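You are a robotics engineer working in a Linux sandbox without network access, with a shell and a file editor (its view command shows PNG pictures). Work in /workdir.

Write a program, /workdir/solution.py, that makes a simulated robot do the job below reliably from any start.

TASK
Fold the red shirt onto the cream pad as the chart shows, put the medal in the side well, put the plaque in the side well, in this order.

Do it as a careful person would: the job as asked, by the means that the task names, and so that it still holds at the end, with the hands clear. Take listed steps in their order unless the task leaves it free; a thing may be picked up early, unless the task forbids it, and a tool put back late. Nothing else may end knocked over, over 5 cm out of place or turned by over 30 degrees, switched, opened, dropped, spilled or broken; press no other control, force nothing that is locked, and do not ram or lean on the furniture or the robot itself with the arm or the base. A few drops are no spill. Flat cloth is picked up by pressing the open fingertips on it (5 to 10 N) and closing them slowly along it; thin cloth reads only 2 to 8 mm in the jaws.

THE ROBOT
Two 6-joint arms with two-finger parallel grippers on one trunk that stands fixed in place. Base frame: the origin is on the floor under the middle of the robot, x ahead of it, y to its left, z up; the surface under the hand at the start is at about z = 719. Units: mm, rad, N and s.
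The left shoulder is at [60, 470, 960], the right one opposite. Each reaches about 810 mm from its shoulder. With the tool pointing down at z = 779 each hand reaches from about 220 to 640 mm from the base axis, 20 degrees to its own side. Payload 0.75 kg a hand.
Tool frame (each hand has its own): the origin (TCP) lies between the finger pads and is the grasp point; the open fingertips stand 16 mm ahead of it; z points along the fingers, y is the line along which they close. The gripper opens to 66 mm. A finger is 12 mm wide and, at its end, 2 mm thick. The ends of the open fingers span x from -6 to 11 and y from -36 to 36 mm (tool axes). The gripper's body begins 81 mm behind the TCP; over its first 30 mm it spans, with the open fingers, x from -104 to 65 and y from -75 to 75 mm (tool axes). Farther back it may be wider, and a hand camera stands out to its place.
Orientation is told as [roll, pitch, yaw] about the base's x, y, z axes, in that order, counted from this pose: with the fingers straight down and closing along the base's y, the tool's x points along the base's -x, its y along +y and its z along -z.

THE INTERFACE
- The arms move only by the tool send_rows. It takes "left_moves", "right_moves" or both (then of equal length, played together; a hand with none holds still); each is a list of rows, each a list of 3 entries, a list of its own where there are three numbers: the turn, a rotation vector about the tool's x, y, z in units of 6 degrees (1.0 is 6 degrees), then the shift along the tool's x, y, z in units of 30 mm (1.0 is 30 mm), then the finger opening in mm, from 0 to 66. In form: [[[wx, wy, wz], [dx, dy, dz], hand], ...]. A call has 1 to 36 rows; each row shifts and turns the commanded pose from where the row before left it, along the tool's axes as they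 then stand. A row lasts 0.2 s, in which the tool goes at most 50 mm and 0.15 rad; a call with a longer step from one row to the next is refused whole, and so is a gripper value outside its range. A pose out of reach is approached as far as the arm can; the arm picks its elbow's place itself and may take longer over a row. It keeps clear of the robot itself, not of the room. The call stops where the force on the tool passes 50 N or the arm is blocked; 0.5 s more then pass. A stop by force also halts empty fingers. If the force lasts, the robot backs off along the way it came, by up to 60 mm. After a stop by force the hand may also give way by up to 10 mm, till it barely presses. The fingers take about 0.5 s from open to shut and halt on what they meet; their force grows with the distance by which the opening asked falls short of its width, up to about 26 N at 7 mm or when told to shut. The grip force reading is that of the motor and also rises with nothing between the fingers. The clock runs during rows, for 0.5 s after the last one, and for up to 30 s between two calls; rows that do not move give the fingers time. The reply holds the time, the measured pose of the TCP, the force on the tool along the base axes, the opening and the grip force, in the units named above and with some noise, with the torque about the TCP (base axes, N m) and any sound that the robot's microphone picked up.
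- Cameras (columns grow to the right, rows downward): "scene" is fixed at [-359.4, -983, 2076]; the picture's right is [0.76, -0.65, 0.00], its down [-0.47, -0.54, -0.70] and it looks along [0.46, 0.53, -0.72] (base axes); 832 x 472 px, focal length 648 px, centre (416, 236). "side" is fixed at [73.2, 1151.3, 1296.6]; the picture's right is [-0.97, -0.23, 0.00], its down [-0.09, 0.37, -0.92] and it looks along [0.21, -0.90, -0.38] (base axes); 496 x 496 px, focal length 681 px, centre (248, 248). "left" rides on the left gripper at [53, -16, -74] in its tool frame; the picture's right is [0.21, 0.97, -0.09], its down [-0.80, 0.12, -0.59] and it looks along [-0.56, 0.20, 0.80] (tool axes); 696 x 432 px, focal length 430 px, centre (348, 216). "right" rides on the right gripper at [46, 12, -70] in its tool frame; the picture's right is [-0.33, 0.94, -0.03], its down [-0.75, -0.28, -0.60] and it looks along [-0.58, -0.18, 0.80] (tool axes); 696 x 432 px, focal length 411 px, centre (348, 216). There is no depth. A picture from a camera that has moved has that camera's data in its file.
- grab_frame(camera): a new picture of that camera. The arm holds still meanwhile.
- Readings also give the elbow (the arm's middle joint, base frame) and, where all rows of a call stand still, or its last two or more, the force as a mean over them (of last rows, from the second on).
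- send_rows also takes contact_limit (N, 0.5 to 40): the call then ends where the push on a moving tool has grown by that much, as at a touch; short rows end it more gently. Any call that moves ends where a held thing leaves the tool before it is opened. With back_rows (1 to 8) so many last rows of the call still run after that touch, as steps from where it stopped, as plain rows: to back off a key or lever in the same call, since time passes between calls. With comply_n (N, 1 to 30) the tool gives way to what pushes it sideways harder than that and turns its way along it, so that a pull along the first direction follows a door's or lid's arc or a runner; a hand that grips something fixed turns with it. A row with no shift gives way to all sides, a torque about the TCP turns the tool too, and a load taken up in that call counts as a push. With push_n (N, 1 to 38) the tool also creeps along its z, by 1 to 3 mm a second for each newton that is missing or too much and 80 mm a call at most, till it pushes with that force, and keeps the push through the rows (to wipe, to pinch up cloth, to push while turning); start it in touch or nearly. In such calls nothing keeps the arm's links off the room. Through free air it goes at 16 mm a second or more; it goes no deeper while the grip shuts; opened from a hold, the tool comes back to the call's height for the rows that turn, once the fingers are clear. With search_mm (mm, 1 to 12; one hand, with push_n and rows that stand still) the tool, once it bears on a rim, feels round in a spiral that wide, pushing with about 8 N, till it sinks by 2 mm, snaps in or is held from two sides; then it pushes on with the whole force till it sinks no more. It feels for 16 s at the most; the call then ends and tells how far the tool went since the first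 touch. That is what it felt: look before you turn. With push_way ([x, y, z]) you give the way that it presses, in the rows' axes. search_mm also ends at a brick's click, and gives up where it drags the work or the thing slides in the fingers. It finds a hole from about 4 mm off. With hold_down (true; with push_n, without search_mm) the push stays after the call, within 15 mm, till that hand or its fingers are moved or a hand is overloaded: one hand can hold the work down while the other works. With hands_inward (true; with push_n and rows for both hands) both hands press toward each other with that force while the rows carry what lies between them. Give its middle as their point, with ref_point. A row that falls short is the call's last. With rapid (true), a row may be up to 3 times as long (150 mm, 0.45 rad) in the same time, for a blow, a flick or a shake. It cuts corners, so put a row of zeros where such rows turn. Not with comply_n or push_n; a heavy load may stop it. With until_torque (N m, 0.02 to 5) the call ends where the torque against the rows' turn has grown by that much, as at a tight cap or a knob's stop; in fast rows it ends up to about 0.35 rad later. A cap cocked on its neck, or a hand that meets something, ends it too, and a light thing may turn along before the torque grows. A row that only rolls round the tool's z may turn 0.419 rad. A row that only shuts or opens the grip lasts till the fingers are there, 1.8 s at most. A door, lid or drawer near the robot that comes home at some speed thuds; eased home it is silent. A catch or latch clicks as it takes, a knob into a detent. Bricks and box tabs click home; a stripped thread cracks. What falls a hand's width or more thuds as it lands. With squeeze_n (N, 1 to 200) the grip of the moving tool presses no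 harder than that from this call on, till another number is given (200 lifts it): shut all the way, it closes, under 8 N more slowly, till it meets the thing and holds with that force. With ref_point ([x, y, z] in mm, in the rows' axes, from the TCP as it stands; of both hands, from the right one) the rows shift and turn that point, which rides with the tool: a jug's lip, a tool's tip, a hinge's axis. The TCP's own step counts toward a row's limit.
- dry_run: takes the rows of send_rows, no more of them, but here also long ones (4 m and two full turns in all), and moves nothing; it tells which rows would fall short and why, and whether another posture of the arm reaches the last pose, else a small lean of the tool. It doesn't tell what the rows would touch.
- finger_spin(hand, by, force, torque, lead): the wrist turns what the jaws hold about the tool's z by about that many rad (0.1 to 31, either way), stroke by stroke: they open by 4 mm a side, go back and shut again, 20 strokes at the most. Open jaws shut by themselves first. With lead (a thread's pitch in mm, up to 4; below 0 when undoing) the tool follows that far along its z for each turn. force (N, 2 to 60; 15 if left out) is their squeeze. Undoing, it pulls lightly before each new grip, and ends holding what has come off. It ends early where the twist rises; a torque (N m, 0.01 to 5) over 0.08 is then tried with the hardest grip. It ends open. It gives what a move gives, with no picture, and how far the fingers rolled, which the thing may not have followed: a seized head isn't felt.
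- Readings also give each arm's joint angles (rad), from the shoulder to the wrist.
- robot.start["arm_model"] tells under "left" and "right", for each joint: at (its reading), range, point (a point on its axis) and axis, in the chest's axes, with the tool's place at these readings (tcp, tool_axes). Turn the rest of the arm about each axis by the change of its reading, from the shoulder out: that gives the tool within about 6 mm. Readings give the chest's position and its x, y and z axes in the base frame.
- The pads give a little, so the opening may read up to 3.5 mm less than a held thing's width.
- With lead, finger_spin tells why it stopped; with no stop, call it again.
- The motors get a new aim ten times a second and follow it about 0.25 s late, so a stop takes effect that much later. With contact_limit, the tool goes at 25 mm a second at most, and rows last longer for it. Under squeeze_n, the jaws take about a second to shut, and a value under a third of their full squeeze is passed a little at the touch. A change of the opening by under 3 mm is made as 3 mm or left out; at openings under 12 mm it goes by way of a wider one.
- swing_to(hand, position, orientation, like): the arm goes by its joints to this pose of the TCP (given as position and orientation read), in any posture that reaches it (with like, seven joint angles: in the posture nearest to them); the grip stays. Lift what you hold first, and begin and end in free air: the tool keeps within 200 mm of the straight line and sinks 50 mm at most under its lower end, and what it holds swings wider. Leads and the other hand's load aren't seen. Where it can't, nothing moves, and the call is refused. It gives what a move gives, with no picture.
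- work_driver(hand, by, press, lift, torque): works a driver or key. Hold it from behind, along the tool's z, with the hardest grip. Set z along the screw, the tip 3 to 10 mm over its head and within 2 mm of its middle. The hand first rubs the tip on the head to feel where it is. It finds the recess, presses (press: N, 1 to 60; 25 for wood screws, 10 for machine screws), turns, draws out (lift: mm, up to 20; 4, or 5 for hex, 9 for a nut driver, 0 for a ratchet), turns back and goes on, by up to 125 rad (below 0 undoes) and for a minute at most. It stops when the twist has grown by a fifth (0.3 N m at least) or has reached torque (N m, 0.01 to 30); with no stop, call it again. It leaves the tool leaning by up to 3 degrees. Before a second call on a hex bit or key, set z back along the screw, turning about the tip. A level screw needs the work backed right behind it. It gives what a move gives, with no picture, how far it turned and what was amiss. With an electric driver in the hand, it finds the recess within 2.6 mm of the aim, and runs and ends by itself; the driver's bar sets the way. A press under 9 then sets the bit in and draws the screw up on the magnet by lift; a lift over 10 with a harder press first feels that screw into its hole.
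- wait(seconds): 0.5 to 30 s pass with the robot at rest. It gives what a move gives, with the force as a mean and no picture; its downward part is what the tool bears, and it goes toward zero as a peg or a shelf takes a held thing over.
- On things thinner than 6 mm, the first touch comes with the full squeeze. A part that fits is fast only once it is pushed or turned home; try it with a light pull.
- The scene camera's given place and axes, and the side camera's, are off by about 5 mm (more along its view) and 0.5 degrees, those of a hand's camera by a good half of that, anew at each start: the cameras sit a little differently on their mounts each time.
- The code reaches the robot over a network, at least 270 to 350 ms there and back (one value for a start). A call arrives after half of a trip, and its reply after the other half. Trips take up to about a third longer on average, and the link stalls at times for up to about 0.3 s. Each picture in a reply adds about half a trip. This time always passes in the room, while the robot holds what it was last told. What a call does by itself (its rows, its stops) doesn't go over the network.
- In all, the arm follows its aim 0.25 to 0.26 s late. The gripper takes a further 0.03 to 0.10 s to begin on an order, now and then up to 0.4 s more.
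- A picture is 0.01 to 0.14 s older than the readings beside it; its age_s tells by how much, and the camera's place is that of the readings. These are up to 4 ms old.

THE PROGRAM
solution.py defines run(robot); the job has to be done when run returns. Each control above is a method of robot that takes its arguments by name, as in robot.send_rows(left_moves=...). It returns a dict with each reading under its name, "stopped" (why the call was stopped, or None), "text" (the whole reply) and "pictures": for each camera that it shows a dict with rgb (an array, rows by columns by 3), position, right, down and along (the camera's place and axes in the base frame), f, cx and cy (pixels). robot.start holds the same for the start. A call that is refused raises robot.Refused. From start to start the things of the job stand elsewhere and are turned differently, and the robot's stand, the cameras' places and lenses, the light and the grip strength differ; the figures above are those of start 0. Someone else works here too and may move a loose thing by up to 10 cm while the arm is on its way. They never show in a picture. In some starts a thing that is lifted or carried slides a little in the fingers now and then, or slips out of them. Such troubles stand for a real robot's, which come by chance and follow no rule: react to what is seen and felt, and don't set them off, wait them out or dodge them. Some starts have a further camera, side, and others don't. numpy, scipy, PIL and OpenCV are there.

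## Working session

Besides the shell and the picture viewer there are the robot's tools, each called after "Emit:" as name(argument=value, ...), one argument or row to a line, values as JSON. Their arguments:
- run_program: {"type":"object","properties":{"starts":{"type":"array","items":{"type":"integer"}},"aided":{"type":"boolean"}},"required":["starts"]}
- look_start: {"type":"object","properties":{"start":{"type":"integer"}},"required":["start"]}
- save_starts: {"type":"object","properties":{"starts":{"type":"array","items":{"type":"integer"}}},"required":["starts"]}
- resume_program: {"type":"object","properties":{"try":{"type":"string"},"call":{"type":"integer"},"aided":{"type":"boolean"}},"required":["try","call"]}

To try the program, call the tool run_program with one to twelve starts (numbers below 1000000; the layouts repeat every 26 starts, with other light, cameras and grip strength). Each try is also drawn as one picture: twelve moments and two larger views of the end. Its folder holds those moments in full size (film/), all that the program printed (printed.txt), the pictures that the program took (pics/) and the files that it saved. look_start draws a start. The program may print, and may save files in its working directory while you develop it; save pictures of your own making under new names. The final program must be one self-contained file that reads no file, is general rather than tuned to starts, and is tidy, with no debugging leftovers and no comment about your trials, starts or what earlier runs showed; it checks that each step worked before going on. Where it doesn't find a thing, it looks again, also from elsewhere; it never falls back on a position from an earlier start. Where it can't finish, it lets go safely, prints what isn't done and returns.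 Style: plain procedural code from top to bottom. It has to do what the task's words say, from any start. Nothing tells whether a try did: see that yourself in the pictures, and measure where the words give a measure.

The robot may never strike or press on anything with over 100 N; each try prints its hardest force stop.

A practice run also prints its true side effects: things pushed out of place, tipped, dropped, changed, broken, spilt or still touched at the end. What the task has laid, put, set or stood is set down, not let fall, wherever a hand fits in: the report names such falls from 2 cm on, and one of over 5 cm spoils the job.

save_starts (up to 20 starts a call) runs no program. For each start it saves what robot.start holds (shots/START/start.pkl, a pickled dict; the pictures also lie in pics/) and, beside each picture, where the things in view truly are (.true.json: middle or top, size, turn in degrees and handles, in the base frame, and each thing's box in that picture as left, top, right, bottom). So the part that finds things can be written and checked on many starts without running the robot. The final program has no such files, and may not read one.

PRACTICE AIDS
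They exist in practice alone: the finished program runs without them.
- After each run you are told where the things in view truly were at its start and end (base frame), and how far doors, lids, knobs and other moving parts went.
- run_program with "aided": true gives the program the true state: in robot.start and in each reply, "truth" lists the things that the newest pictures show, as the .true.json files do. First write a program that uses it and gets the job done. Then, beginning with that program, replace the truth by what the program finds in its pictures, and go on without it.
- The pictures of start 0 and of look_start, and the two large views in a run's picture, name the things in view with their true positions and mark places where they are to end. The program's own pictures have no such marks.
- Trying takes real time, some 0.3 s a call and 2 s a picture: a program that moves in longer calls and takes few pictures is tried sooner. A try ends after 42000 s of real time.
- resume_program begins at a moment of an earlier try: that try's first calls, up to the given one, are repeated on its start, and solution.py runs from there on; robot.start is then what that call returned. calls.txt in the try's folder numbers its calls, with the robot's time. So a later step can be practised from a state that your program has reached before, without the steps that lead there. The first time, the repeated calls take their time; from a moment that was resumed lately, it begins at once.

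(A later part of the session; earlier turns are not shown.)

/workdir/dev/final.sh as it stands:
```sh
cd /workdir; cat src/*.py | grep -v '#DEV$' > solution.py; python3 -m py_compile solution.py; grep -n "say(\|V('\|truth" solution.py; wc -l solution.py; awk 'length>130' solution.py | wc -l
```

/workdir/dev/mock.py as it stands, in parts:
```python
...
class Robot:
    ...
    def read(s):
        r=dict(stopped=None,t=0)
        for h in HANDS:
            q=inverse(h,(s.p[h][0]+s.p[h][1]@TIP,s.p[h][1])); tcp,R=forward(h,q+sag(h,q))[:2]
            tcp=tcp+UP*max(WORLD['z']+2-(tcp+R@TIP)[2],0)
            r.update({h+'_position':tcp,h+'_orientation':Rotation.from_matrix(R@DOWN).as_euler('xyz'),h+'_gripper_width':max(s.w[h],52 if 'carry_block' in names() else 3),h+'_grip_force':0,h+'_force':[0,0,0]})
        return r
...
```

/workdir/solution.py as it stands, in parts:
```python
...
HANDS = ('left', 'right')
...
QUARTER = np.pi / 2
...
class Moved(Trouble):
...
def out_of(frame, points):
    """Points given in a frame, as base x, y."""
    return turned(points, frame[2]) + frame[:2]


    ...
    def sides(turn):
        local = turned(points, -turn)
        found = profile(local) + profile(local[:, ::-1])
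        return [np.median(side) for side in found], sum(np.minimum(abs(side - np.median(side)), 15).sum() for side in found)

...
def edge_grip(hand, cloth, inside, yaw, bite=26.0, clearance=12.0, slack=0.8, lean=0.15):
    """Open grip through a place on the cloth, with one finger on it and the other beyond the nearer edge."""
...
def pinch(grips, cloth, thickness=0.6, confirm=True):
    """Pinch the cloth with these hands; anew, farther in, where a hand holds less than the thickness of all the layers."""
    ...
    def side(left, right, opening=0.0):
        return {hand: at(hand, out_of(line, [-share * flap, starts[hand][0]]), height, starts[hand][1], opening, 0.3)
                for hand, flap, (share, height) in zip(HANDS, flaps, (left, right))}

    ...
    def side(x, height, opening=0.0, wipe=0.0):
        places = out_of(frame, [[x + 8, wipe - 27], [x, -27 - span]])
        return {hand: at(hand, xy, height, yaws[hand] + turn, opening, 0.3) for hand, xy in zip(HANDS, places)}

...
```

View /workdir/tmp/m1.png

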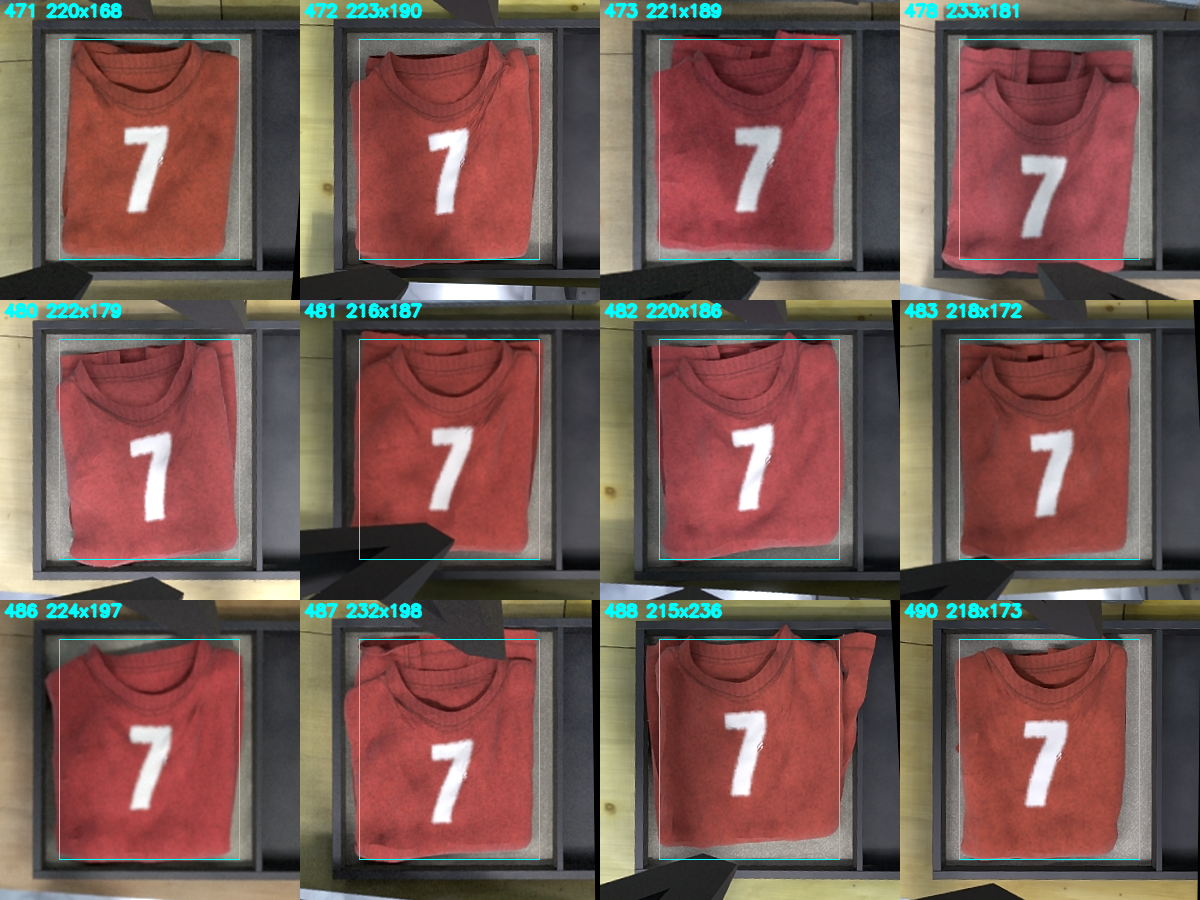

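View /workdir/tmp/m.png

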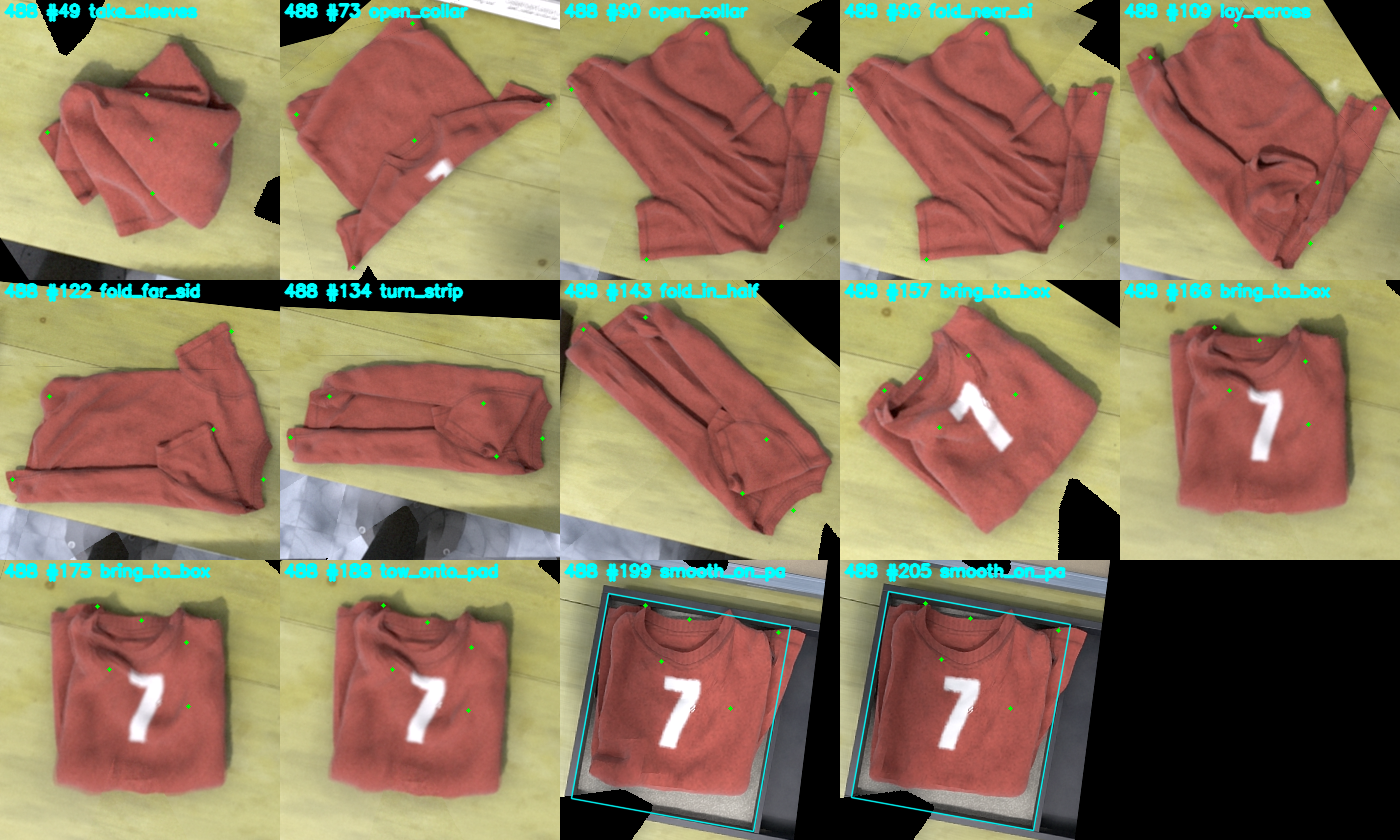

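```bash
cd /workdir && for n in 047 049 050 051 052 053 054 055 056 057 059 060 061; do ls -d runs/${n}_* >/dev/null 2>&1 && echo $n $(for d in runs/${n}_*; do grep -c "^Carrying" $d/printed.txt; done); done; cat src/e_blocks.py; grep -n "carry_block\|Carrying" runs/061_start471/out.txt | tail -62 | cut -c1-170
```

```text
047 0 0 0 0 0 0 1 0 0 0 0 0
049 0 0 0 0 0 2 0 0 0 0 0 2
050 0 0 0 0 0 0 0 0 0 0
051 0 0 0 0 0 0 0 0 0 0
052 0
053 0
054 0
055 2 0 2 0 1 0 0 0 0 3 0 1
056 1 2 0 0 0 1 1 0 0 4 0 2
057 1 0 0 0 0 1 1 0 0 1 0 0
059 0 2 2 0 0 0 0 0 0 0 0 0
060 0 0 0 1 0 0 0 0 0 0 1 0
061 4 1 0 2 0 2 0 0 0 0 0 0


# ---------------------------------------------------------------- the medal and the plaque

GRIP_HEIGHT = 6.0   # of the fingertips over a block's underside
SQUEEZE = 6.0       # in N; the blocks are light


def table_edge(y):
    """The x of the table's near edge."""
    table = WORLD['table']
    return table[0] - (y - table[1]) * np.tan(table[2])


def box_edge(x):
    """The y of the box's right side."""
    corner = out_of(WORLD['pad'], BOX[0])
    return corner[1] + (x - corner[0]) * np.tan(WORLD['pad'][2])


def seek_block(name):
    """Look for a block where it was last, and then all over the table."""
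    places = [WORLD[name][:2]] if name in WORLD else []
    places += list(out_of(WORLD['table'], [[140, 210], [260, 210], [100, 100], [300, 90], [120, 380], [300, 400], [150, 600]]))
    for xy in places:
        frame = find_block(look('left' if xy[1] > -60 else 'right', xy, 430), name, xy, 150)
        if frame is not None:
            WORLD[name] = frame
            return frame
    raise Trouble(f'the {name} is not seen')


def block_poses(hand, name, frame, goal):
    """Poses to take a block and to set it down level at the goal frame, as upright as both places allow, or None."""
    turns = np.arange(0, 6, QUARTER if name == 'medal' else np.pi)
    for tilt in sorted(np.arange(-0.8, 0.81, 0.05), key=abs):
        options = []
        for turn, end_turn in itertools.product(turns, (QUARTER, -QUARTER) if name == 'medal' else turns):
            poses = [(over(place, GRIP_HEIGHT), tool_axes(place[2] + more, tilt, place[2] + more), 66.0)
                     for place, more in ((frame, turn), (goal, end_turn))]
            if all(feasible(hand, pose) for pose in poses):
                options.append((sum(inverse(hand, pose)[5] ** 2 for pose in poses), poses))
        if options:
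            return min(options, key=lambda option: option[0])[1]
    return None


def draw_near(hand, name):
    """Slide a block that no level grip reaches to where the arm works best."""
    xy = np.maximum(WORLD[name][:2], [DECK[0] + 11, -np.inf])
    places = out_of(WORLD['table'], grid((70, 70), (400, 700), 10)).reshape(-1, 2)
    places = places[(places[:, 0] > 290) & (reach(hand, places) < 570) & (places[:, 1] < box_edge(places[:, 0]) - 90)]
    goal = places[np.linalg.norm(places - xy, axis=1).argmin()]
    shove(hand, xy, goal, bearing(hand, xy) if xy[0] > DECK[0] + 100 else 0.0, 0.0, 17.0, 24.0)
    WORLD[name] = np.r_[goal, WORLD[name][2]]


def carry_block(hand, name, goal):
    """Try once to take a block and set it down at the goal frame. It is carried low, so that it cannot fall far."""
    poses = block_poses(hand, name, WORLD[name], goal)
    if poses is None:
        return draw_near(hand, name)
    grip = poses[0]
    swing({hand: hover(hand, grip, 110), other(hand): rest(other(hand))})
    frame = find_block(photograph(hand), name, WORLD[name], 25)
    if frame is None or abs(wrap(frame[2] - WORLD[name][2], QUARTER)) > 0.3:
        return
    WORLD[name], poses = frame, block_poses(hand, name, frame, goal)
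    if poses is None:
        return draw_near(hand, name)
    take, put = poses
    take, put = raised(take, WELL_FLOOR * in_well(frame)), raised(put, WELL_FLOOR * in_well(goal), 0.0)
    if np.linalg.norm(rotvec(take[1].T @ grip[1])) > 0.5:
        swing({hand: raised(take, 95)})
    move({hand: raised(take, 55)}, {hand: raised(take, 35)})
    trim([hand])
    held = 66.0
    try:
        move({hand: take}, step=20)
        move({hand: raised(take, 0, 0.0)}, squeeze_n=SQUEEZE)
        held = width(hand)
        if held > 40:
            ends = [inverse(hand, pose) for pose in (take, put)]
            shares = np.linspace(0, 1, 4 + int(max(np.linalg.norm(put[0] - take[0]) / 25, abs(ends[1] - ends[0]).max() / 0.2)))
            points = [take[0] + (put[0] - take[0]) * share for share in shares]
            lifts = np.interp(depth(BOX, into(WORLD['pad'], points)), [-125, -75], [14, RIM + 10])
            move(*[{hand: (over(point, GRIP_HEIGHT + lift), pose_at(hand, ends[0] + (ends[1] - ends[0]) * share)[1], 0.0)}
                   for point, lift, share in zip(points, lifts, shares)])
            trim([hand])
            move({hand: raised(put, -2)}, step=12)
    except Trouble as trouble:
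        print(f'Carrying the {name}: {trouble}')
    WORLD[name] = np.r_[true_pose(hand)[0][:2], goal[2]]
    opening = min(held + 8, 66.0) if in_well(WORLD[name]) else 66.0
    try:
        move({hand: raised(aim(hand), 0, opening)})
    except Trouble:
        move({hand: raised(aim(hand), 4, opening)})
    move({hand: raised(aim(hand), 100)}, squeeze_n=200)


def park_blocks():
    """Set the medal and the plaque at the end of the table, to make room for the shirt."""
    table = WORLD['table']
    first = max(55, (270 - out_of(table, [0, 52])[0]) / np.cos(table[2]))
    for k, name in enumerate(FACES):
        goal = np.r_[out_of(table, [first + 105 * k, 52]), table[2] + QUARTER * (name == 'medal')]
        for _ in range(6):
            if into(table, seek_block(name))[1] < 85:
                break
            carry_block('right', name, goal)


def in_well(xy):
    return bool(np.all(abs(into(WORLD['pad'], xy) - [0, WELL_Y]) < [100, 20]))


def put_in_well(name, along):
    """Bring a block into the left hand's reach, and then into the well."""
    for _ in range(8):
        frame = seek_block(name)
        if in_well(frame):
            return
        if reach('left', frame) > 650:
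            goal = np.array([max(table_edge(0) + 65, 300), 0, 0])
            carry_block('right', name, goal)
        else:
            see_box()
            carry_block('left', name, np.r_[out_of(WORLD['pad'], [along, WELL_Y]), WORLD['pad'][2]])
    raise Trouble(f'the {name} could not be put in the well')
235:#208 t397 r1715 put_in_well/carry_block/move | r [ 275 -562   40] e[-2  1 -1] F[0 0 1] w66.0 
236:#209 t398 r1716 put_in_well/carry_block/move | r [ 276 -562    7] e[-1  1  1] F[-1  0  1] w66.0 
237:#210 t401 r1718 put_in_well/carry_block/move | r [ 276 -562    5] e[-1  1 -1] F[-1  0  1] w49.6 
238:#211 t404 r1721 put_in_well/carry_block/move | r [ 287 -372   21] e[0 0 0] F[-3 -1  2] w30.4 {'stopped in row 10 (right hand)': 'the held thing left the tool; the com
239:#212 t405 r1721 put_in_well/carry_block/move | r [ 287 -372   21] e[0 0 0] F[0 0 0] w66.0 
240:#213 t407 r1722 put_in_well/carry_block/move | r [ 287 -373  120] e[ 0 -1 -1] F[ 0 -1 -1] w66.0 
243:#216 t413 r1728 put_in_well/carry_block/swing | r [ 239 -464  116] e[1 1 0] F[1 1 0] w66.0 | l [331 420 271] e[ 1  0 -1] F[ 1 -1  0] w66.0 
244:#217 shot 70 right put_in_well/carry_block S [[488,334,755],[483,314,761],[430,376,755],[380,256,757],[485,327,765]] top 775
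245:#218 t416 r1731 put_in_well/carry_block/move | r [ 282 -462   42] e[-4  0  1] F[1 0 1] w66.0 
246:#219 t417 r1731 put_in_well/carry_block/move | r [ 281 -461    4] e[-5  1 -2] F[-2 -2  1] w66.0 
247:#220 t419 r1733 put_in_well/carry_block/move | r [ 284 -460    3] e[-2  1 -3] F[ 0 -1  2] w49.9 
248:#221 t422 r1736 put_in_well/carry_block/move | r [ 298 -267   19] e[0 0 0] F[ 0 -2  0] w30.4 {'stopped in row 10 (right hand)': 'the held thing left the tool; the com
249:#222 t424 r1737 put_in_well/carry_block/move | r [ 299 -267   18] e[0 0 0] F[-1 -1  0] w66.0 
250:#223 t425 r1738 put_in_well/carry_block/move | r [ 298 -267  116] e[ 0  0 -2] F[ 0  0 -1] w66.0 
253:#226 t432 r1744 put_in_well/carry_block/swing | r [ 251 -378  117] e[1 1 1] F[ 2  1 -1] w66.0 | l [331 420 271] e[ 1  0 -1] F[-1  0  0] w66.0 
254:#227 shot 72 right put_in_well/carry_block S [[488,334,755],[483,314,761],[430,376,755],[380,256,757],[485,327,765]] top 775
255:#228 t434 r1747 put_in_well/carry_block/move | r [ 293 -371   38] e[-3 -3 -3] F[0 1 1] w66.0 
256:#229 t436 r1747 put_in_well/carry_block/move | r [ 293 -371    5] e[-4 -3 -1] F[-1  0  1] w66.0 
257:#230 t438 r1749 put_in_well/carry_block/move | r [ 294 -370    4] e[-2 -2 -2] F[-1 -1  1] w49.9 
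258:#231 t442 r1754 put_in_well/carry_block/move | r [304   0  26] e[4 0 2] F[-3 -3  0] w49.9 
259:#232 t444 r1755 put_in_well/carry_block/move | r [301   3   6] e[1 3 2] F[-2 -3  4] w49.9 
260:#233 t445 r1756 put_in_well/carry_block/move | r [302   4   6] e[2 4 2] F[ 0 -1  1] w65.7 
261:#234 t446 r1757 put_in_well/carry_block/move | r [301   3 102] e[ 1  3 -2] F[ 0  0 -1] w65.7 
268:#241 t459 r1769 put_in_well/carry_block/swing | l [287  29 111] e[ 1 -3 -5] F[-1  3  0] w66.0 | r [ 330 -420  272] e[0 0 0] F[2 1 0] w65.7 
269:#242 shot 76 left put_in_well/carry_block S [[488,334,755],[483,314,761],[430,376,755],[380,256,757],[485,327,765]] top 775
270:#243 t462 r1771 put_in_well/carry_block/move | l [301   6  34] e[ 0  2 -7] F[-2  3  1] w66.0 
271:#244 t463 r1771 put_in_well/carry_block/move | l [302   4   6] e[1 0 0] F[-2  5  0] w66.0 
272:#245 t465 r1773 put_in_well/carry_block/move | l [303   3   7] e[ 2 -1  1] F[0 2 2] w49.6 
273:#246 t468 r1776 put_in_well/carry_block/move | l [436 163  48] e[6 1 0] F[ 2 -3 -2] w49.6 
274:#247 t470 r1778 put_in_well/carry_block/move | l [429 164  13] e[0 2 3] F[ 0 -1  0] w49.6 
275:#248 t471 r1779 put_in_well/carry_block/move | l [431 164  12] e[1 2 2] F[1 0 1] w57.7 
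276:#249 t472 r1780 put_in_well/carry_block/move | l [431 163 112] e[2 1 2] F[0 0 0] w57.7 
281:#254 t485 r1793 put_in_well/carry_block/swing | r [ 338 -558  116] e[2 1 0] F[ 2  0 -1] w65.7 | l [333 419 270] e[ 3 -1 -2] F[ 2 -1  1] w65.7 
282:#255 shot 79 right put_in_well/carry_block S [[488,334,755],[483,314,761],[430,376,755],[380,256,757],[485,327,765]] top 775
283:#256 t488 r1795 put_in_well/carry_block/move | r [ 382 -563   37] e[-3  0 -4] F[ 0 -1  1] w65.7 
284:#257 t489 r1796 put_in_well/carry_block/move | r [ 382 -562    7] e[-3  1  1] F[0 0 1] w65.7 
285:#258 t491 r1797 put_in_well/carry_block/move | r [ 381 -561    6] e[-4  2  0] F[-1  0  4] w54.2 
286:#259 t494 r1800 put_in_well/carry_block/move | r [ 348 -304   22] e[0 0 0] F[-1 -1  1] w41.9 {'stopped in row 13 (right hand)': 'the held thing left the tool; the com
287:#260 t495 r1801 put_in_well/carry_block/move | r [ 349 -303   22] e[1 0 0] F[ 1  0 -1] w66.0 
288:#261 t497 r1802 put_in_well/carry_block/move | r [ 350 -304  121] e[ 2  0 -1] F[-1  0 -2] w66.0 
291:#264 t504 r1809 put_in_well/carry_block/swing | r [ 314 -389  117] e[1 0 1] F[ 2  0 -2] w66.0 | l [333 419 270] e[ 3 -1 -2] F[0 0 0] w65.7 
292:#265 shot 81 right put_in_well/carry_block S [[488,334,755],[483,314,761],[430,376,755],[380,256,757],[485,327,765]] top 775
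293:#266 t507 r1812 put_in_well/carry_block/move | r [ 359 -397   39] e[-3 -1 -2] F[0 0 1] w66.0 
294:#267 t508 r1812 put_in_well/carry_block/move | r [ 358 -397    5] e[-5 -1 -1] F[-2  1  1] w66.0 
295:#268 t510 r1814 put_in_well/carry_block/move | r [ 359 -397    5] e[-4 -1 -1] F[-4 -1  2] w54.2 
296:#269 t516 r1819 put_in_well/carry_block/move | r [304   0  26] e[0 0 0] F[ 0 -1  0] w30.1 {'stopped in row 20 (right hand)': 'the held thing left the tool; the comman
297:#270 t518 r1820 put_in_well/carry_block/move | r [304   1  25] e[ 0  1 -1] F[1 1 0] w66.0 
298:#271 t519 r1821 put_in_well/carry_block/move | r [305   1 123] e[ 2  1 -2] F[ 0  0 -1] w66.0 
305:#278 t534 r1835 put_in_well/carry_block/draw_near/shove/swing | l [315 -95 114] e[-5 -6 -3] F[-3  7  0] w23.9 | r [ 329 -419  272] e[-1  1  0] F[2 1 0] w66.0 
306:#279 t535 r1836 put_in_well/carry_block/draw_near/shove/touch_down/move | l [318 -92  37] e[-2 -3 -8] F[ 0 -2  0] w23.9 
307:#280 t536 r1837 put_in_well/carry_block/draw_near/shove/touch_down/move | l [321 -88  19] e[0 0 4] F[-2  4  4] w23.9 
308:#281 t538 r1839 put_in_well/carry_block/draw_near/shove/move | l [301 -47  18] e[ 2 -1  3] F[ 3 -6  1] w23.9 
309:#282 t540 r1840 put_in_well/carry_block/draw_near/shove/move | l [302 -47 117] e[ 3 -1  2] F[ 0  0 -2] w23.9 
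316:#289 t553 r1854 put_in_well/carry_block/swing | l [275 -77 110] e[-3 -3 -6] F[-2  6  1] w66.0 | r [ 329 -419  272] e[-1  1  0] F[3 1 0] w66.0 
317:#290 shot 88 left put_in_well/carry_block S [[488,334,755],[483,314,761],[430,376,755],[380,256,757],[485,327,765]] top 775
318:#291 t556 r1856 put_in_well/carry_block/move | l [310 -56  37] e[ 4  0 -4] F[ 1 -1  1] w66.0 
319:#292 t557 r1857 put_in_well/carry_block/move | l [308 -55   8] e[3 1 2] F[0 0 0] w66.0 
320:#293 t559 r1859 put_in_well/carry_block/move | l [306 -51   1] e[ 1  5 -5] F[-2  4  0] w54.2 
321:#294 t562 r1863 put_in_well/carry_block/move | l [333 166  46] e[-2  0 -2] F[ 2 -3 -2] w54.2 
322:#295 t564 r1868 put_in_well/carry_block/move | l [333 166  10] e[-2  0  0] F[ 0 -1  0] w54.2 
323:#296 t570 r1884 put_in_well/carry_block/move | l [333 166  10] e[-2  0  0] F[-2  0  9] w57.4 
324:#297 t571 r1897 put_in_well/carry_block/move | l [337 166 110] e[2 0 0] F[ 0  0 -1] w62.3 
```

```bash
cd /workdir && sh dev/final.sh; awk 'length>125{print FILENAME":"FNR": "length": "$0}' solution.py; python3 -m pyflakes solution.py 2>&1 | head; python3 - <<'EOF'
import re,ast
s=open('/workdir/solution.py').read(); t=ast.parse(s)
names=[n.name for n in t.body if isinstance(n,(ast.FunctionDef,ast.ClassDef))]+[x.id for n in t.body if isinstance(n,ast.Assign) for tt in n.targets for x in ast.walk(tt) if isinstance(x,ast.Name)]
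print([n for n in names if len(re.findall(r'\b'+n+r'\b',s))<2])
EOF
sed -n 1,40p solution.py; cat src/z_run.py
```

```text
1441 solution.py
4
solution.py:259: 126:     rapid = any(np.linalg.norm(turn) > 1.41 or np.linalg.norm(shift) > 1.65 for hand in rows for turn, shift, _ in rows[hand])
solution.py:280: 129:             count = 1 + int(max(max(np.linalg.norm(turn) / 0.44, np.linalg.norm(shift) / 145) for turn, shift in steps.values()))
solution.py:282: 127:                 rows[hand] += [[(turn / count / np.radians(6)).tolist(), (shift @ rot(turn * k / count) / count / 30).tolist(),
solution.py:544: 126:     cells = cv2.goodFeaturesToTrack(a, 60, 1e-4, PATCH, mask=np.pad(whole_a & whole_b, margin).astype(np.uint8), blockSize=15)
solution.py:633: 129:         score = sum(cv2.filter2D(image.astype(np.float32), -1, np.clip(depth(turned(polygon, angle), around) / step + 0.5, 0, 1),
solution.py:668: 130:     _, near, angle = max((*edge(turned(places[front], -angle)[:, 0], top[front]), angle) for angle in np.arange(-0.5, 0.5, 0.005))
solution.py:690: 128:         foot, top, within = (to_plane(shot, pixels + step * inward, WORLD['z'] + z) for step, z in ((0, 0), (0, RIM), (4, RIM)))
solution.py:849: 127:     places += list(out_of(WORLD['table'], [[140, 210], [260, 210], [100, 100], [300, 90], [120, 380], [300, 400], [150, 600]]))
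solution.py:909: 127:             shares = np.linspace(0, 1, 4 + int(max(np.linalg.norm(put[0] - take[0]) / 25, abs(ends[1] - ends[0]).max() / 0.2)))
solution.py:997: 127:         grips = {hand: (point + [*7 * unit(middle - point[:2]), 0], R, opening) for hand, (point, R, opening) in grips.items()}
solution.py:1047: 131:     move(*[{'left': at('left', out_of(heap, [0, y]), height, yaw, 0.0, 0.15)} for y, height in ((25, 170), (95, 260), (135, 290))])
solution.py:1141: 128:     move(side((0.15, 34), (0.13, 68)), side((0.45, 26), (0.48, 55)), side((0.64, 16), (0.74, 30)), side((0.67, 11), (0.79, 18)),
solution.py:1155: 129:     move({hand: at(hand, aim(hand)[0][:2] + turned([pull - 15, 0], line[2]), 50, yaw_of(aim(hand)), 0.0, 0.3) for hand in HANDS},
solution.py:1166: 127:         hem, shoulder_fold, far_hem, far_sleeve, collar = out_of(frame, [[0, 0], [0, -400], [220, 0], [320, -325], [90, -425]])
solution.py:1194: 133:     move({hand: at(hand, aim(hand)[0][:2] + turned([0, -50], fold[2]), 120, yaws[hand], 0.0, 0.3) for hand in HANDS}, side(220, 345))
solution.py:1265: 126:         faults = [*(-5 - into(WORLD['table'], corners)[:, 0]), *(corners[:, 1] + 15 - box_edge(corners[:, 0])), 300 - left[0],
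solution.py:1284: 126:     move(*[both(share, {hand: pressed[hand][0][2] - WORLD['z'] for hand in HANDS}) for share in np.linspace(0, 1, 10) ** 1.3])
solution.py:1297: 127:     """How far the hem's left corner lies off this place in the strip's frame, as the hands' cameras see it past the collar."""
solution.py:1301: 128:     across = from_above(shots[0], is_cloth(shots[0]).astype(np.float32), out_of(strip, side + corner), 8.0).mean(axis=0) * 2 - 1
solution.py:1312: 137:     pinch({hand: edge_grip(hand, cloth, out_of(strip, [45 - size[0] / 2, sides[hand]]), strip[2] - QUARTER, 36.0, 12.0, 0.3, leans[hand])
solution.py:1322: 126:             poses[hand] = at(hand, out_of(strip, place), height - (along - start) * np.sin(turn), strip[2] - QUARTER, opening,
solution.py:1368: 126:     move(*[{'left': at('left', out_of(pad, xy), height, yaw + pad[2] + turn, 0.0, 0.0)} for xy, height, turn in way], step=20)
solution.py:1384: 131:     move(*[{'left': raised(pose, height)} for pose in pats for height in (50, 50, 0, 0, 50)], *[{'left': pose} for pose in stroke])
python3.13: No module named pyflakes
[]
"""Fold the red shirt onto the pad of the shadow box, then put the medal and the plaque in its side well.

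Lengths are in mm, angles in rad. A pose is (fingertip position, tool axes, finger opening).
A frame is (x, y, angle) on the table.
"""
import itertools
import re

import cv2
import numpy as np
from scipy import ndimage
from scipy.optimize import least_squares
from scipy.spatial import cKDTree
from scipy.spatial.transform import Rotation

HANDS = ('left', 'right')
SIDE = {'left': 1.0, 'right': -1.0}
QUARTER = np.pi / 2
UP = np.array([0.0, 0.0, 1.0])
DOWN = np.diag([-1.0, 1.0, -1.0])
TIP = np.array([2.5, 0.0, 16.0])
TABLE_Z = 719.0   # nominal; the calibration measures it
DECK = np.array([170.0, 835.0])   # x and z of the front edge of the deck that the arms stand on
LIMITS = np.array([[-3.0, -1.8, 0.58, -1.6, 0.1, -3.04], [3.0, 1.215, 3.1, 1.6, 2.19, 3.04]])   # the joints' usable ranges
SPARE = np.array([0.06, 0.05, 0.1, 0.3, 0.15, 0.12])   # kept free at their ends when planning
FRICTION = np.radians([0.21, 0.72, 0.5, 0.15, 0.12, 0.4])   # by how much each joint trails its command
SAG = np.radians([0, 0.15, 0.125, 0.65, 0.6, 0])            # give of each joint per N m
HAND_BALLS = np.array([[0, 0, 0, 30], [0, 0, -50, 50], [0, 38, -97, 40], [0, -38, -97, 40], [-65, 0, -100, 45],
                       [35, 0, -95, 35], [0, 0, -150, 50], [0, 0, -200, 50]], float)
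HAND_CORNERS = np.array([[x, side * y, z] for x, y, z in ((0, 40, 0), (22, 75, -97), (-25, 75, -97), (65, 35, -80),
                                                          (-106, 25, -105)) for side in (1, -1)], float)

STATE = {}   # the robot and its latest readings
ARM = {}     # for each hand: its command, its aim and its calibration
WORLD = {}   # what has been measured of the table and the things on it


class Trouble(Exception):
    """A step did not work."""



# ---------------------------------------------------------------- the job

def attempt(step, *arguments):
    """Do a step, and look anew if the shirt is moved while the hands are on their way."""
    for _ in range(3):
        try:
            return step(*arguments)
        except Moved:
            print('The shirt has moved: looking again.')
    return step(*arguments)


def fold_shirt():
    park_blocks()
    attempt(take_sleeves)
    frame = lay_by_sleeves()
    for step in (open_collar, fold_near_side, lay_across, fold_far_side, turn_strip, fold_in_half, bring_to_box):
        frame = attempt(step, frame)
    attempt(tow_onto_pad, frame)
    smooth_on_pad()


def withdraw():
    """Lower and let go of whatever is held, and take the hands clear."""
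    holding = [hand for hand in HANDS if aim(hand)[2] == 0 and width(hand) > 0.4]
    if holding:
        move({hand: raised(aim(hand), min(WORLD['z'] + RIM + 10 - aim(hand)[0][2], 0)) for hand in holding})
        let_go(holding, 66.0)
    move({hand: raised(aim(hand), max(WORLD['z'] + 110 - aim(hand)[0][2], 0), 66.0) for hand in HANDS})
    swing({hand: rest(hand) for hand in HANDS})


def run(robot):
    to_do = ['folding the shirt onto the pad', 'putting the medal in the well', 'putting the plaque in the well']
    begin(robot)
    try:
        survey()
        fold_shirt()
        to_do.pop(0)
        put_in_well('medal', 50)
        to_do.pop(0)
        put_in_well('plaque', -45)
    except Trouble as trouble:
        print(f'Stopped because {trouble}. Not done: {", ".join(to_do)}.')
        say(traceback.format_exc())  #DEV
    try:
        withdraw()
    except Trouble as trouble:
        print(f'The hands may not be clear: {trouble}.')
```

```bash
cd /workdir && cat src/f_cloth.py; sed -n 245,330p src/a_arm.py
```

```text
# ---------------------------------------------------------------- handling cloth

def edge_grip(hand, cloth, inside, yaw, bite=26.0, clearance=12.0, slack=0.8, lean=0.15):
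    """Open grip through a place on the cloth, with one finger on it and the other beyond the nearer edge."""
    yaw = yaw_of(level(hand, inside, yaw, 0, slack, lean))
    steps = np.arange(50)
    distance, outward = min((np.argmin(covered(cloth, inside + turned(np.c_[steps, 0 * steps], way)) & (steps < 49)), way)
                            for way in (yaw - QUARTER, yaw + QUARTER))
    return level(hand, inside + turned([distance + (clearance - bite) / 2, 0], outward), yaw, bite + clearance, 0.2, lean)


def cloth_shift(hand, cloth, xy):
    """How far the cloth round a place lies off its map, as seen from close by; None if it looks different."""
    around = grid(xy - 70, xy + 71, 2)
    seen = evidence([photograph(hand)], is_cloth, around, 5.0)
    expected = 2 * covered(cloth, grid(xy - 100, xy + 101, 2)).astype(np.float32) - 1
    shifts = grid((-30, -30), (31, 31), 2)
    likeness = cv2.matchTemplate(expected, seen, cv2.TM_CCORR) / max(abs(seen).sum(), 1)
    likeness -= 0.002 * np.linalg.norm(shifts, axis=-1)
    say('shift', hand, -shifts.reshape(-1, 2)[likeness.argmax()], 'likeness %.2f seen %.2f' % (likeness.max(), abs(seen).mean()))  #DEV
    return -shifts.reshape(-1, 2)[likeness.argmax()] if likeness.max() > 0.55 else None


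def pinch(grips, cloth, thickness=0.6, confirm=True):
    """Pinch the cloth with these hands; anew, farther in, where a hand holds less than the thickness of all the layers."""
    hands, middle = list(grips), TOP[cloth].mean(0)
    swing({hand: hover(hand, grip, 115) for hand, grip in grips.items()})
    for hand, (point, R, opening) in grips.items():
        shift = cloth_shift(hand, cloth, point[:2]) if confirm else (0, 0)
        if shift is None:
            raise Moved('the shirt has moved')
        grips[hand] = point + [*shift, 0], R, opening
    presses = (6.5, 8.0, 8.5, 9.0)
    for press in presses:
        pressed = touch_down(grips, press)
        follow({hand: [pose, pose, raised(pose, 0, 0.0)] for hand, pose in pressed.items()})
        grips = {hand: raised(grip, 0, min(grip[2] + 12, 66.0)) for hand, grip in grips.items() if width(hand) < thickness}
        if not grips or press == presses[-1]:
            break
        move(*[{hand: raised(grip, height) for hand, grip in grips.items()} for height in (6, 6, 10, 45)])
        grips = {hand: (point + [*7 * unit(middle - point[:2]), 0], R, opening) for hand, (point, R, opening) in grips.items()}
    if min(width(hand) for hand in hands) < 0.6:
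        raise Trouble('the shirt could not be pinched')


def check_hold(hands):
    if min(width(hand) for hand in hands) < 0.4:
        raise Trouble('the shirt slipped out of the fingers')


def let_go(hands, opening=34.0):
    move(*[{hand: raised(aim(hand), height, opening) for hand in hands} for height in (0, 0, 12, 90)])


# ---------------------------------------------------------------- spreading and folding

SPAN = 445.0        # between the grips on the two sleeve tips
STRIP_WIDTHS = (153.0, 164.0)   # at the hem; the soft folds spread to the chart's width as the shirt is handled
FOLD_LENGTH = 392.0   # from hem to shoulder; beyond it the fold tapers to the collar
OTHER_SLEEVE = (60, -155)   # roughly where the second sleeve comes to lie, from where the first one was taken


def sleeve_of_heap(cloth):
    """Frame at the tip of the sleeve that sticks out of the heap to the left, its y pointing away from the heap."""
    points = TOP[cloth]
    middle = points.mean(0)
    leftward = points[abs(wrap(heading((points - middle).T) - 1.92)) < 1.05]
    tip = outmost(points, heading(leftward[np.linalg.norm(leftward - middle, axis=1).argmax()] - middle))
    return np.r_[tip, heading(tip - middle) - QUARTER], middle


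def take_sleeves():
    """Draw the heap out by the sleeve that sticks out to the left, and take the other sleeve."""
    cloth = see_cloth(out_of(WORLD['table'], [170, 470]))
    heap, middle = sleeve_of_heap(cloth)
    say('heap', middle, heap * [1, 1, 57.3], into(heap, truth_corners()).round().tolist())  #DEV

    def stretch(shift):
        return max(reach('left', heap[:2] + shift), reach('right', out_of(heap, [65, -10]) + shift))

    shift = min(turned([[0, y] for y in range(-300, 301, 10)], WORLD['table'][2]), key=stretch)
    if stretch(0) > max(610, stretch(shift) + 25):
        shove('left' if middle[1] + shift[1] / 2 > -20 else 'right', middle, middle + shift, heap[2], 0.2 - heap[2], 14.0)
        cloth = see_cloth(middle + shift)
        heap, middle = sleeve_of_heap(cloth)
        say('heap', middle, heap * [1, 1, 57.3], into(heap, truth_corners()).round().tolist())  #DEV
    cuff = np.r_[heap[:2], heap[2] + 0.53]
    near = into(cuff, TOP[cloth])
    inside = out_of(cuff, [-14, near[np.linalg.norm(near, axis=1) < 35, 1].max() - 8])
    swing({'right': rest('right')})
    pinch({'left': edge_grip('left', cloth, inside, cuff[2] - QUARTER, 22.0, 10.0, 0.2, 0.0)}, cloth)
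    yaw = yaw_of(aim('left'))
    move(*[{'left': at('left', out_of(heap, [0, y]), height, yaw, 0.0, 0.15)} for y, height in ((25, 170), (95, 260), (135, 290))])
    check_hold(['left'])
    tip = out_of(heap, OTHER_SLEEVE)
    for distance in (330, 240):
        swing({'right': viewpoint('right', tip, distance)})
        cloth = cloth_map([photograph('right')], 4.0)[0]
        points = TOP[cloth & (np.linalg.norm(TOP - tip, axis=-1) < 80)]
        if len(points) < 100:
            raise Trouble('the second sleeve is not seen')
        tip = outmost(points, heap[2] - 0.7)
        say('B', into(heap, tip), into(heap, truth_corners()).round().tolist())  #DEV
    pinch({'right': edge_grip('right', cloth, tip + turned([-16, 16], heap[2]), heap[2] + QUARTER)}, cloth, confirm=False)


def lay_by_sleeves():
    """Shake the shirt out and lay it down, hem first, with its left side in reach of both hands."""
    hem_y = min(190, box_edge(600) - 50)
    hem = np.array([60 + np.sqrt(650 ** 2 - (470 - hem_y) ** 2), hem_y])
    end = np.array([max(278, table_edge(100) + 30), min(hem_y - 58, 110)])
    end[1] = min(end[1], np.sqrt(635 ** 2 - (end[0] - 60) ** 2) - 470)
    while np.linalg.norm(hem - end) < 325 and heading(hem - end) < 0.45:
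        end[1] -= 5
    frame = np.r_[end, max(heading(hem - end) + 0.25, 0.45)]
    short = max(0, 329 - np.linalg.norm(hem - end))
    say('lay1', hem, frame, short)  #DEV

    def both(x, height):
        return {hand: at(hand, out_of(frame, [x, y]), height, frame[2] - SIDE[hand] * QUARTER, 0.0, 0.3)
                for hand, y in zip(HANDS, (0, -SPAN))}

    move({'left': at('left', out_of(frame, [150, 50]), 330, frame[2] / 2 - QUARTER, 0.0, 0.3),
          'right': at('right', out_of(frame, [50, -270]), 280, frame[2] / 2 + QUARTER, 0.0, 0.3)}, both(150, 400))
    check_hold(HANDS)
    move(both(300 - short, 370), both(270 - short, 290), both(50 - short / 4, 40), both(0, 15))
    check_hold(HANDS)
    let_go(HANDS)
    return frame


def see_spread(laid):
    cloth = see_cloth(out_of(laid, [120, -200]), laid[2] + QUARTER, distance=520)
    along = into(laid, TOP[cloth])[:, 0]
    if (along < 70).sum() < 100 or (along > 150).sum() < 2000:
        raise Trouble('the shirt does not lie spread')
    return cloth


def left_side(cloth, laid):
    """The spread shirt's left sleeve tip, the place beside its collar where the fold begins, and its left hem corner."""
    points = TOP[cloth]
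    sleeve = outmost(points, laid[2] + 1.8)
    pivot = outmost(points[abs(np.linalg.norm(points - sleeve, axis=1) - 188) < 3], laid[2] + np.pi)
    return sleeve, pivot, outmost(points, laid[2] + 0.8)


def wipe_collar(cloth, laid):
    """Hold the back down and wipe the collar off it. Returns the frame of the left sleeve's tip."""
    points = TOP[cloth]
    left, right = (outmost(points, laid[2] + turn) for turn in (2.0, -2.0))
    angle = heading(left - right) - QUARTER
    laid = np.r_[(left + right) / 2 + turned([0, 227], angle), angle]
    say('spread', laid, np.linalg.norm(left - right), into(laid, truth_corners()).round().tolist())  #DEV
    local = into(laid, points)
    hold = at('left', out_of(laid, [local[abs(local[:, 1] + 135) < 10, 0].max() - 25, -135]), 0, 0.6, 0.0, 0.52)
    behind = next(x for x in range(135, -200, -3) if reach('right', out_of(laid, [x, -145])) < 697)
    strokes = [[level('right', out_of(laid, [x, y]), angle + 0.37, 66.0, 0.4, 0.45) for x in np.linspace(start, -125, 5)]
               for start, y in ((behind, -145), (70, -190))]
    swing({'left': raised(hold, 100), 'right': raised(strokes[0][0], 100)})
    move(touch_down({'left': hold}, 14.0))
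    for stroke in strokes:
        height = touch_down({'right': stroke[0]}, 4.0)['right'][0][2] - WORLD['z']
        move(*[{'right': raised(pose, height)} for pose in stroke], {'right': raised(stroke[-1], 60)}, step=22)
    move({hand: raised(aim(hand), 90) for hand in HANDS})
    return laid


def open_collar(laid):
    """The collar comes down flapped over the back: wipe till it lies open."""
    cloth = see_spread(laid)
    for _ in range(3):
        laid = wipe_collar(cloth, laid)
        cloth = see_spread(laid)
        if into(laid, left_side(cloth, laid)[1])[0] < -30:
            return laid
    raise Trouble('the collar does not lie open')


def fold_over(line, flaps):
    """Lay the held hem corner and sleeve tip in over a fold line, whose frame has its x pointing out of the shirt."""
    starts = {hand: (into(line, aim(hand)[0])[1], yaw_of(aim(hand))) for hand in HANDS}

    def side(left, right, opening=0.0):
        return {hand: at(hand, out_of(line, [-share * flap, starts[hand][0]]), height, starts[hand][1], opening, 0.3)
                for hand, flap, (share, height) in zip(HANDS, flaps, (left, right))}

    move(side((-0.5, 35), (-0.65, 55)), side((-0.2, 38), (-0.26, 72)))
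    check_hold(HANDS)
    move(side((0.15, 34), (0.13, 68)), side((0.45, 26), (0.48, 55)), side((0.64, 16), (0.74, 30)), side((0.67, 11), (0.79, 18)),
         side((0.67, 11), (0.79, 18), 20.0), side((0.7, 18), (0.87, 18), 20.0), side((0.75, 35), (1.03, 21), 20.0),
         side((0.75, 90), (1.03, 90), 20.0))


def fold_near_side(laid):
    """Draw the shirt a little to the left by its left hem corner and sleeve, and fold that side in."""
    cloth = see_spread(laid)
    sleeve, pivot, corner = left_side(cloth, laid)
    say('sleeve', into(laid, [sleeve, pivot, corner]).round().tolist(), into(laid, truth_corners()).round().tolist())  #DEV
    line = np.r_[pivot, heading(corner + turned([0, -82], laid[2]) - pivot) + QUARTER]
    flaps = into(line, [corner, sleeve])[:, 0]
    pinch({'left': edge_grip('left', cloth, corner + turned([-18, -14], laid[2]), laid[2]),
           'right': edge_grip('right', cloth, sleeve + turned([6, -18], laid[2]), laid[2] - 0.3)}, cloth)
    pull = np.clip(reach('left', corner) - 565, 25, 90)
    say('pull', pull, flaps)  #DEV
    move({hand: at(hand, aim(hand)[0][:2] + turned([pull - 15, 0], line[2]), 50, yaw_of(aim(hand)), 0.0, 0.3) for hand in HANDS},
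         step=20)
    fold_over(np.r_[out_of(line, [pull, 0]), line[2]], flaps)
    return np.r_[out_of(line, [pull, 0]), line[2] - QUARTER]


def plan_strip():
    """Frame for the near fold, at its hem end: on the table, clear of the other things, and in reach."""
    table, options = WORLD['table'], []
    for x, y, turn in itertools.product(np.arange(0, 150, 8), np.arange(450, 760, 12), np.arange(-0.4, 0.31, 0.05)):
        frame = np.r_[out_of(table, [x, y]), table[2] + turn]
        hem, shoulder_fold, far_hem, far_sleeve, collar = out_of(frame, [[0, 0], [0, -400], [220, 0], [320, -325], [90, -425]])
        faults = [20 - into(table, hem)[0], 15 - into(table, shoulder_fold)[0], 270 - hem[0], 290 - shoulder_fold[0],
                  hem[1] + 55 - box_edge(hem[0]), far_hem[1] + 55 - box_edge(far_hem[0]), 135 - into(table, collar)[1],
                  (reach('left', far_hem) - 610) / 2, (reach('right', far_sleeve) - 610) / 2]
        options.append((np.sum(np.maximum(faults, 0) ** 2) + (30 * frame[2]) ** 2 + ((hem[1] - 130) / 20) ** 2, frame))
    return min(options, key=lambda option: option[0])[1]


def lay_across(fold):
    """Lift the shirt by both ends of its fold and lay it down across the table, so that its other side comes in reach."""
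    cloth = see_cloth(out_of(fold, [200, -100]), fold[2], distance=520)
    points = TOP[cloth]
    top, corner = outmost(points, fold[2] + 2.22), outmost(points, fold[2] + 0.8)
    say('P,C', into(fold, [top, corner]).round().tolist(), into(fold, truth_corners()).round().tolist())  #DEV
    if (into(fold, points)[:, 1] > 50).sum() > 150:
        raise Trouble('the first side is not folded in')
    overhang = -into(WORLD['table'], top)[0] / np.cos(fold[2] - WORLD['table'][2])
    top = top + turned([np.clip(max(overhang, np.linalg.norm(corner - top) - FOLD_LENGTH), 0, 45), 0], fold[2])
    pinch({'left': edge_grip('left', cloth, corner + turned([-22, -28], fold[2]), fold[2] - QUARTER, 46.0, 8.0),
           'right': edge_grip('right', cloth, top + turned([14, -14], fold[2]), fold[2])}, cloth, 2.8)
    frame = plan_strip()
    say('strip', frame, into(WORLD['table'], frame))  #DEV
    turn = frame[2] + QUARTER - fold[2]
    yaws = {hand: fold[2] + wrap(yaw_of(aim(hand)) - fold[2]) for hand in HANDS}
    span = np.linalg.norm(aim('left')[0] - aim('right')[0])
    say('span', np.linalg.norm(aim('left')[0] - aim('right')[0]))  #DEV

    def side(x, height, opening=0.0, wipe=0.0):
        places = out_of(frame, [[x + 8, wipe - 27], [x, -27 - span]])
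        return {hand: at(hand, xy, height, yaws[hand] + turn, opening, 0.3) for hand, xy in zip(HANDS, places)}

    move({hand: at(hand, aim(hand)[0][:2] + turned([0, -50], fold[2]), 120, yaws[hand], 0.0, 0.3) for hand in HANDS}, side(220, 345))
    check_hold(HANDS)
    move(side(360, 340), side(320, 300), side(65, 55), side(16, 14))
    check_hold(HANDS)
    move(side(16, 14, 30.0), side(16, 14, 30.0), side(16, 11, 30.0, 15), side(16, 11, 30.0, 55), side(16, 100, 30.0, 55))
    return frame


def fold_far_side(frame):
    """Fold the far side in by its hem corner and its sleeve, which leaves a strip."""
    cloth = see_cloth(out_of(frame, [150, -220]), frame[2] + QUARTER, distance=500)
    points = TOP[cloth]
    angle = max(frame[2] + np.arange(-0.5, 0.5, 0.01), key=lambda turn: turned(points - points.mean(0), -turn)[:, 0].min())
    near = np.median(profile(turned(points, -angle))[0])
    corner = outmost(points[into(frame, points)[:, 1] > -150], angle + 0.8)
    frame = np.r_[turned([near, turned(corner, -angle)[1]], angle), angle]
    sleeve = outmost(points[into(frame, points)[:, 1] < -200], angle - 0.15)
    say('far', frame, 'D,B', into(frame, [corner, sleeve]).round().tolist(), into(frame, truth_corners()).round().tolist())  #DEV
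    across = np.clip(into(frame, sleeve)[0] / 2 - 11, *STRIP_WIDTHS)   # the sleeve's tip is to end at the near edge
    line = np.r_[out_of(frame, [across, 0]), angle + 0.018]
    flaps = into(line, [corner, sleeve])[:, 0] - [0, 15]
    if flaps[0] < 10 or flaps[1] < 70:
        raise Trouble('the second side does not lie spread')
    pinch({'left': edge_grip('left', cloth, corner + turned([-14, -18], angle), angle - QUARTER),
           'right': edge_grip('right', cloth, sleeve + turned([-20, 5], angle), angle + 0.9)}, cloth)
    fold_over(line, flaps)
    return np.r_[out_of(frame, [across / 2, -210]), angle + QUARTER]
def step_to(hand, pose):
    """Turn and shift of the command that lead the fingertips on to a pose despite sag and friction."""
    arm, pose = ARM[hand], within_reach(hand, pose, 0.5)
    play = np.clip(arm['play'] + (inverse(hand, pose) - inverse(hand, arm['aim'])) / 0.004, -1, 1)
    q = inverse(hand, (pose[0] + arm['trim'], pose[1]))
    tcp, R = forward(hand, np.clip(q - arm['error'][:6] - sag(hand, q) + FRICTION * play, *LIMITS))[:2]
    last_tcp, last_R = arm['command']
    arm.update(command=(tcp, R), aim=pose, play=play)
    return rotvec(last_R.T @ R), last_R.T @ (tcp - last_tcp)


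def send(rows, **options):
    """Play rows, and return how many were played before one fell short."""
    robot = STATE['robot']
    rapid = any(np.linalg.norm(turn) > 1.41 or np.linalg.norm(shift) > 1.65 for hand in rows for turn, shift, _ in rows[hand])
    try:
        reply = STATE['readings'] = robot.send_rows(**{hand + '_moves': rows[hand] for hand in rows}, **options, rapid=rapid)
    except robot.Refused as refusal:
        reply = {'stopped': f'refused: {refusal}'}
    short = re.search(r'row (\d+)', ' '.join(str(reply[key]) for key in reply if 'out of reach' in key))
    if reply['stopped'] or short:
        for hand in rows:
            synchronise(hand, 0.0 if STATE['readings'][hand + '_grip_force'] > 5 else np.clip(width(hand), 0, 66))
    if reply['stopped']:
        raise Trouble(f'a move was {reply["stopped"]}')
    return int(short.group(1)) - 1 if short else np.inf


def follow(paths, **options):
    """Play equally long paths of poses, one for each hand that moves. Poses that fall short on the way are skipped."""
    stations, done = list(zip(*paths.values())), 0
    while done < len(stations):
        rows, reached = {hand: [] for hand in paths}, []
        while done < len(stations) and len(reached) <= 28:
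            steps = {hand: step_to(hand, pose) for hand, pose in zip(paths, stations[done])}
            count = 1 + int(max(max(np.linalg.norm(turn) / 0.44, np.linalg.norm(shift) / 145) for turn, shift in steps.values()))
            for hand, (turn, shift) in steps.items():
                rows[hand] += [[(turn / count / np.radians(6)).tolist(), (shift @ rot(turn * k / count) / count / 30).tolist(),
                                float(aim(hand)[2])] for k in range(count)]
            done += 1
            reached += [done] * count
        played = send(rows, **options)
        if played < len(reached):
            done = reached[played]
            miss = max(np.linalg.norm(aim(hand)[0] - path[-1][0]) for hand, path in paths.items())
            if done == len(stations) and miss > 25:
                raise Trouble('a move fell short')


def lines(stations, step):
    """Paths along straight lines through stations, each a pose for every hand that moves."""
    paths = {hand: [aim(hand)] for hand in stations[0]}
    for station in stations:
        legs = {hand: (paths[hand][-1], pose[0] - paths[hand][-1][0], rotvec(paths[hand][-1][1].T @ pose[1]))
                for hand, pose in station.items()}
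        count = int(np.ceil(max(max(np.linalg.norm(shift) / step, np.linalg.norm(turn[:2]) / 0.12, abs(turn[2]) / 0.25,
                                    1e-3) for _, shift, turn in legs.values())))
        for hand, (start, shift, turn) in legs.items():
            paths[hand] += [(start[0] + shift * t, start[1] @ rot(turn * t), station[hand][2])
                            for t in np.arange(1, count + 1) / count]
    return {hand: path[1:] for hand, path in paths.items()}


def move(*stations, step=35.0, **options):
    follow(lines(stations, step), **options)


def rest(hand):
    return np.array([330, 420 * SIDE[hand], 1000.0]), tool_axes(-0.2 * SIDE[hand]), aim(hand)[2]


def swing(goals):
    """Go through free air by the joints, in an order that keeps the arms apart."""
    def clearance(legs):
        now, gaps = {hand: inverse(hand, aim(hand)) for hand in HANDS}, []
        for leg in legs:
            then = {**now, **{hand: inverse(hand, pose) for hand, pose in leg.items()}}
            gaps += [arm_gap({hand: now[hand] + (then[hand] - now[hand]) * t for hand in HANDS})
                     for t in np.linspace(0, 1, 15)]
            now = then
        return min(min(gaps) - min(30, gaps[0] - 3, gaps[-1] - 3 if len(goals) == 2 else 30), 0)

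    singly = [{hand: pose} for hand, pose in goals.items()]
    orders = [[goals], singly, singly[::-1]]
    empty = [hand for hand in HANDS if aim(hand)[2] > 0 or width(hand) < 0.4]
    orders += [[{hand: rest(hand)}] + legs for hand in empty for legs in (singly, singly[::-1])]
```

```bash
cd /workdir && cat > tmp/e.py <<'EOF'
def rep(m,a,b):
    p=f'/workdir/src/{m}.py'; s=open(p).read(); assert s.count(a)==1,a; open(p,'w').write(s.replace(a,b))
rep('f_cloth',"yaw, 0.0, 0.15)} for y, height in ((25, 170)","yaw, 0.0, 0.15)}\n           for y, height in ((25, 170)")
rep('f_cloth',"for hand in HANDS}, side(220, 345))","for hand in HANDS},\n         side(220, 345))")
rep('g_pack',"""    pinch({hand: edge_grip(hand, cloth, out_of(strip, [45 - size[0] / 2, sides[hand]]), strip[2] - QUARTER, 36.0, 12.0, 0.3, leans[hand])
           for hand in HANDS}, cloth)""","""    pinch({hand: edge_grip(hand, cloth, out_of(strip, [45 - size[0] / 2, sides[hand]]), strip[2] - QUARTER,
                           36.0, 12.0, 0.3, leans[hand]) for hand in HANDS}, cloth)""")
rep('g_pack',"(50, 50, 0, 0, 50)], *[{","(50, 50, 0, 0, 50)],\n         *[{")
EOF
python3 tmp/e.py; sh dev/final.sh; cp solution.py tmp/final_1.py
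```

```text
1444 solution.py
0
```

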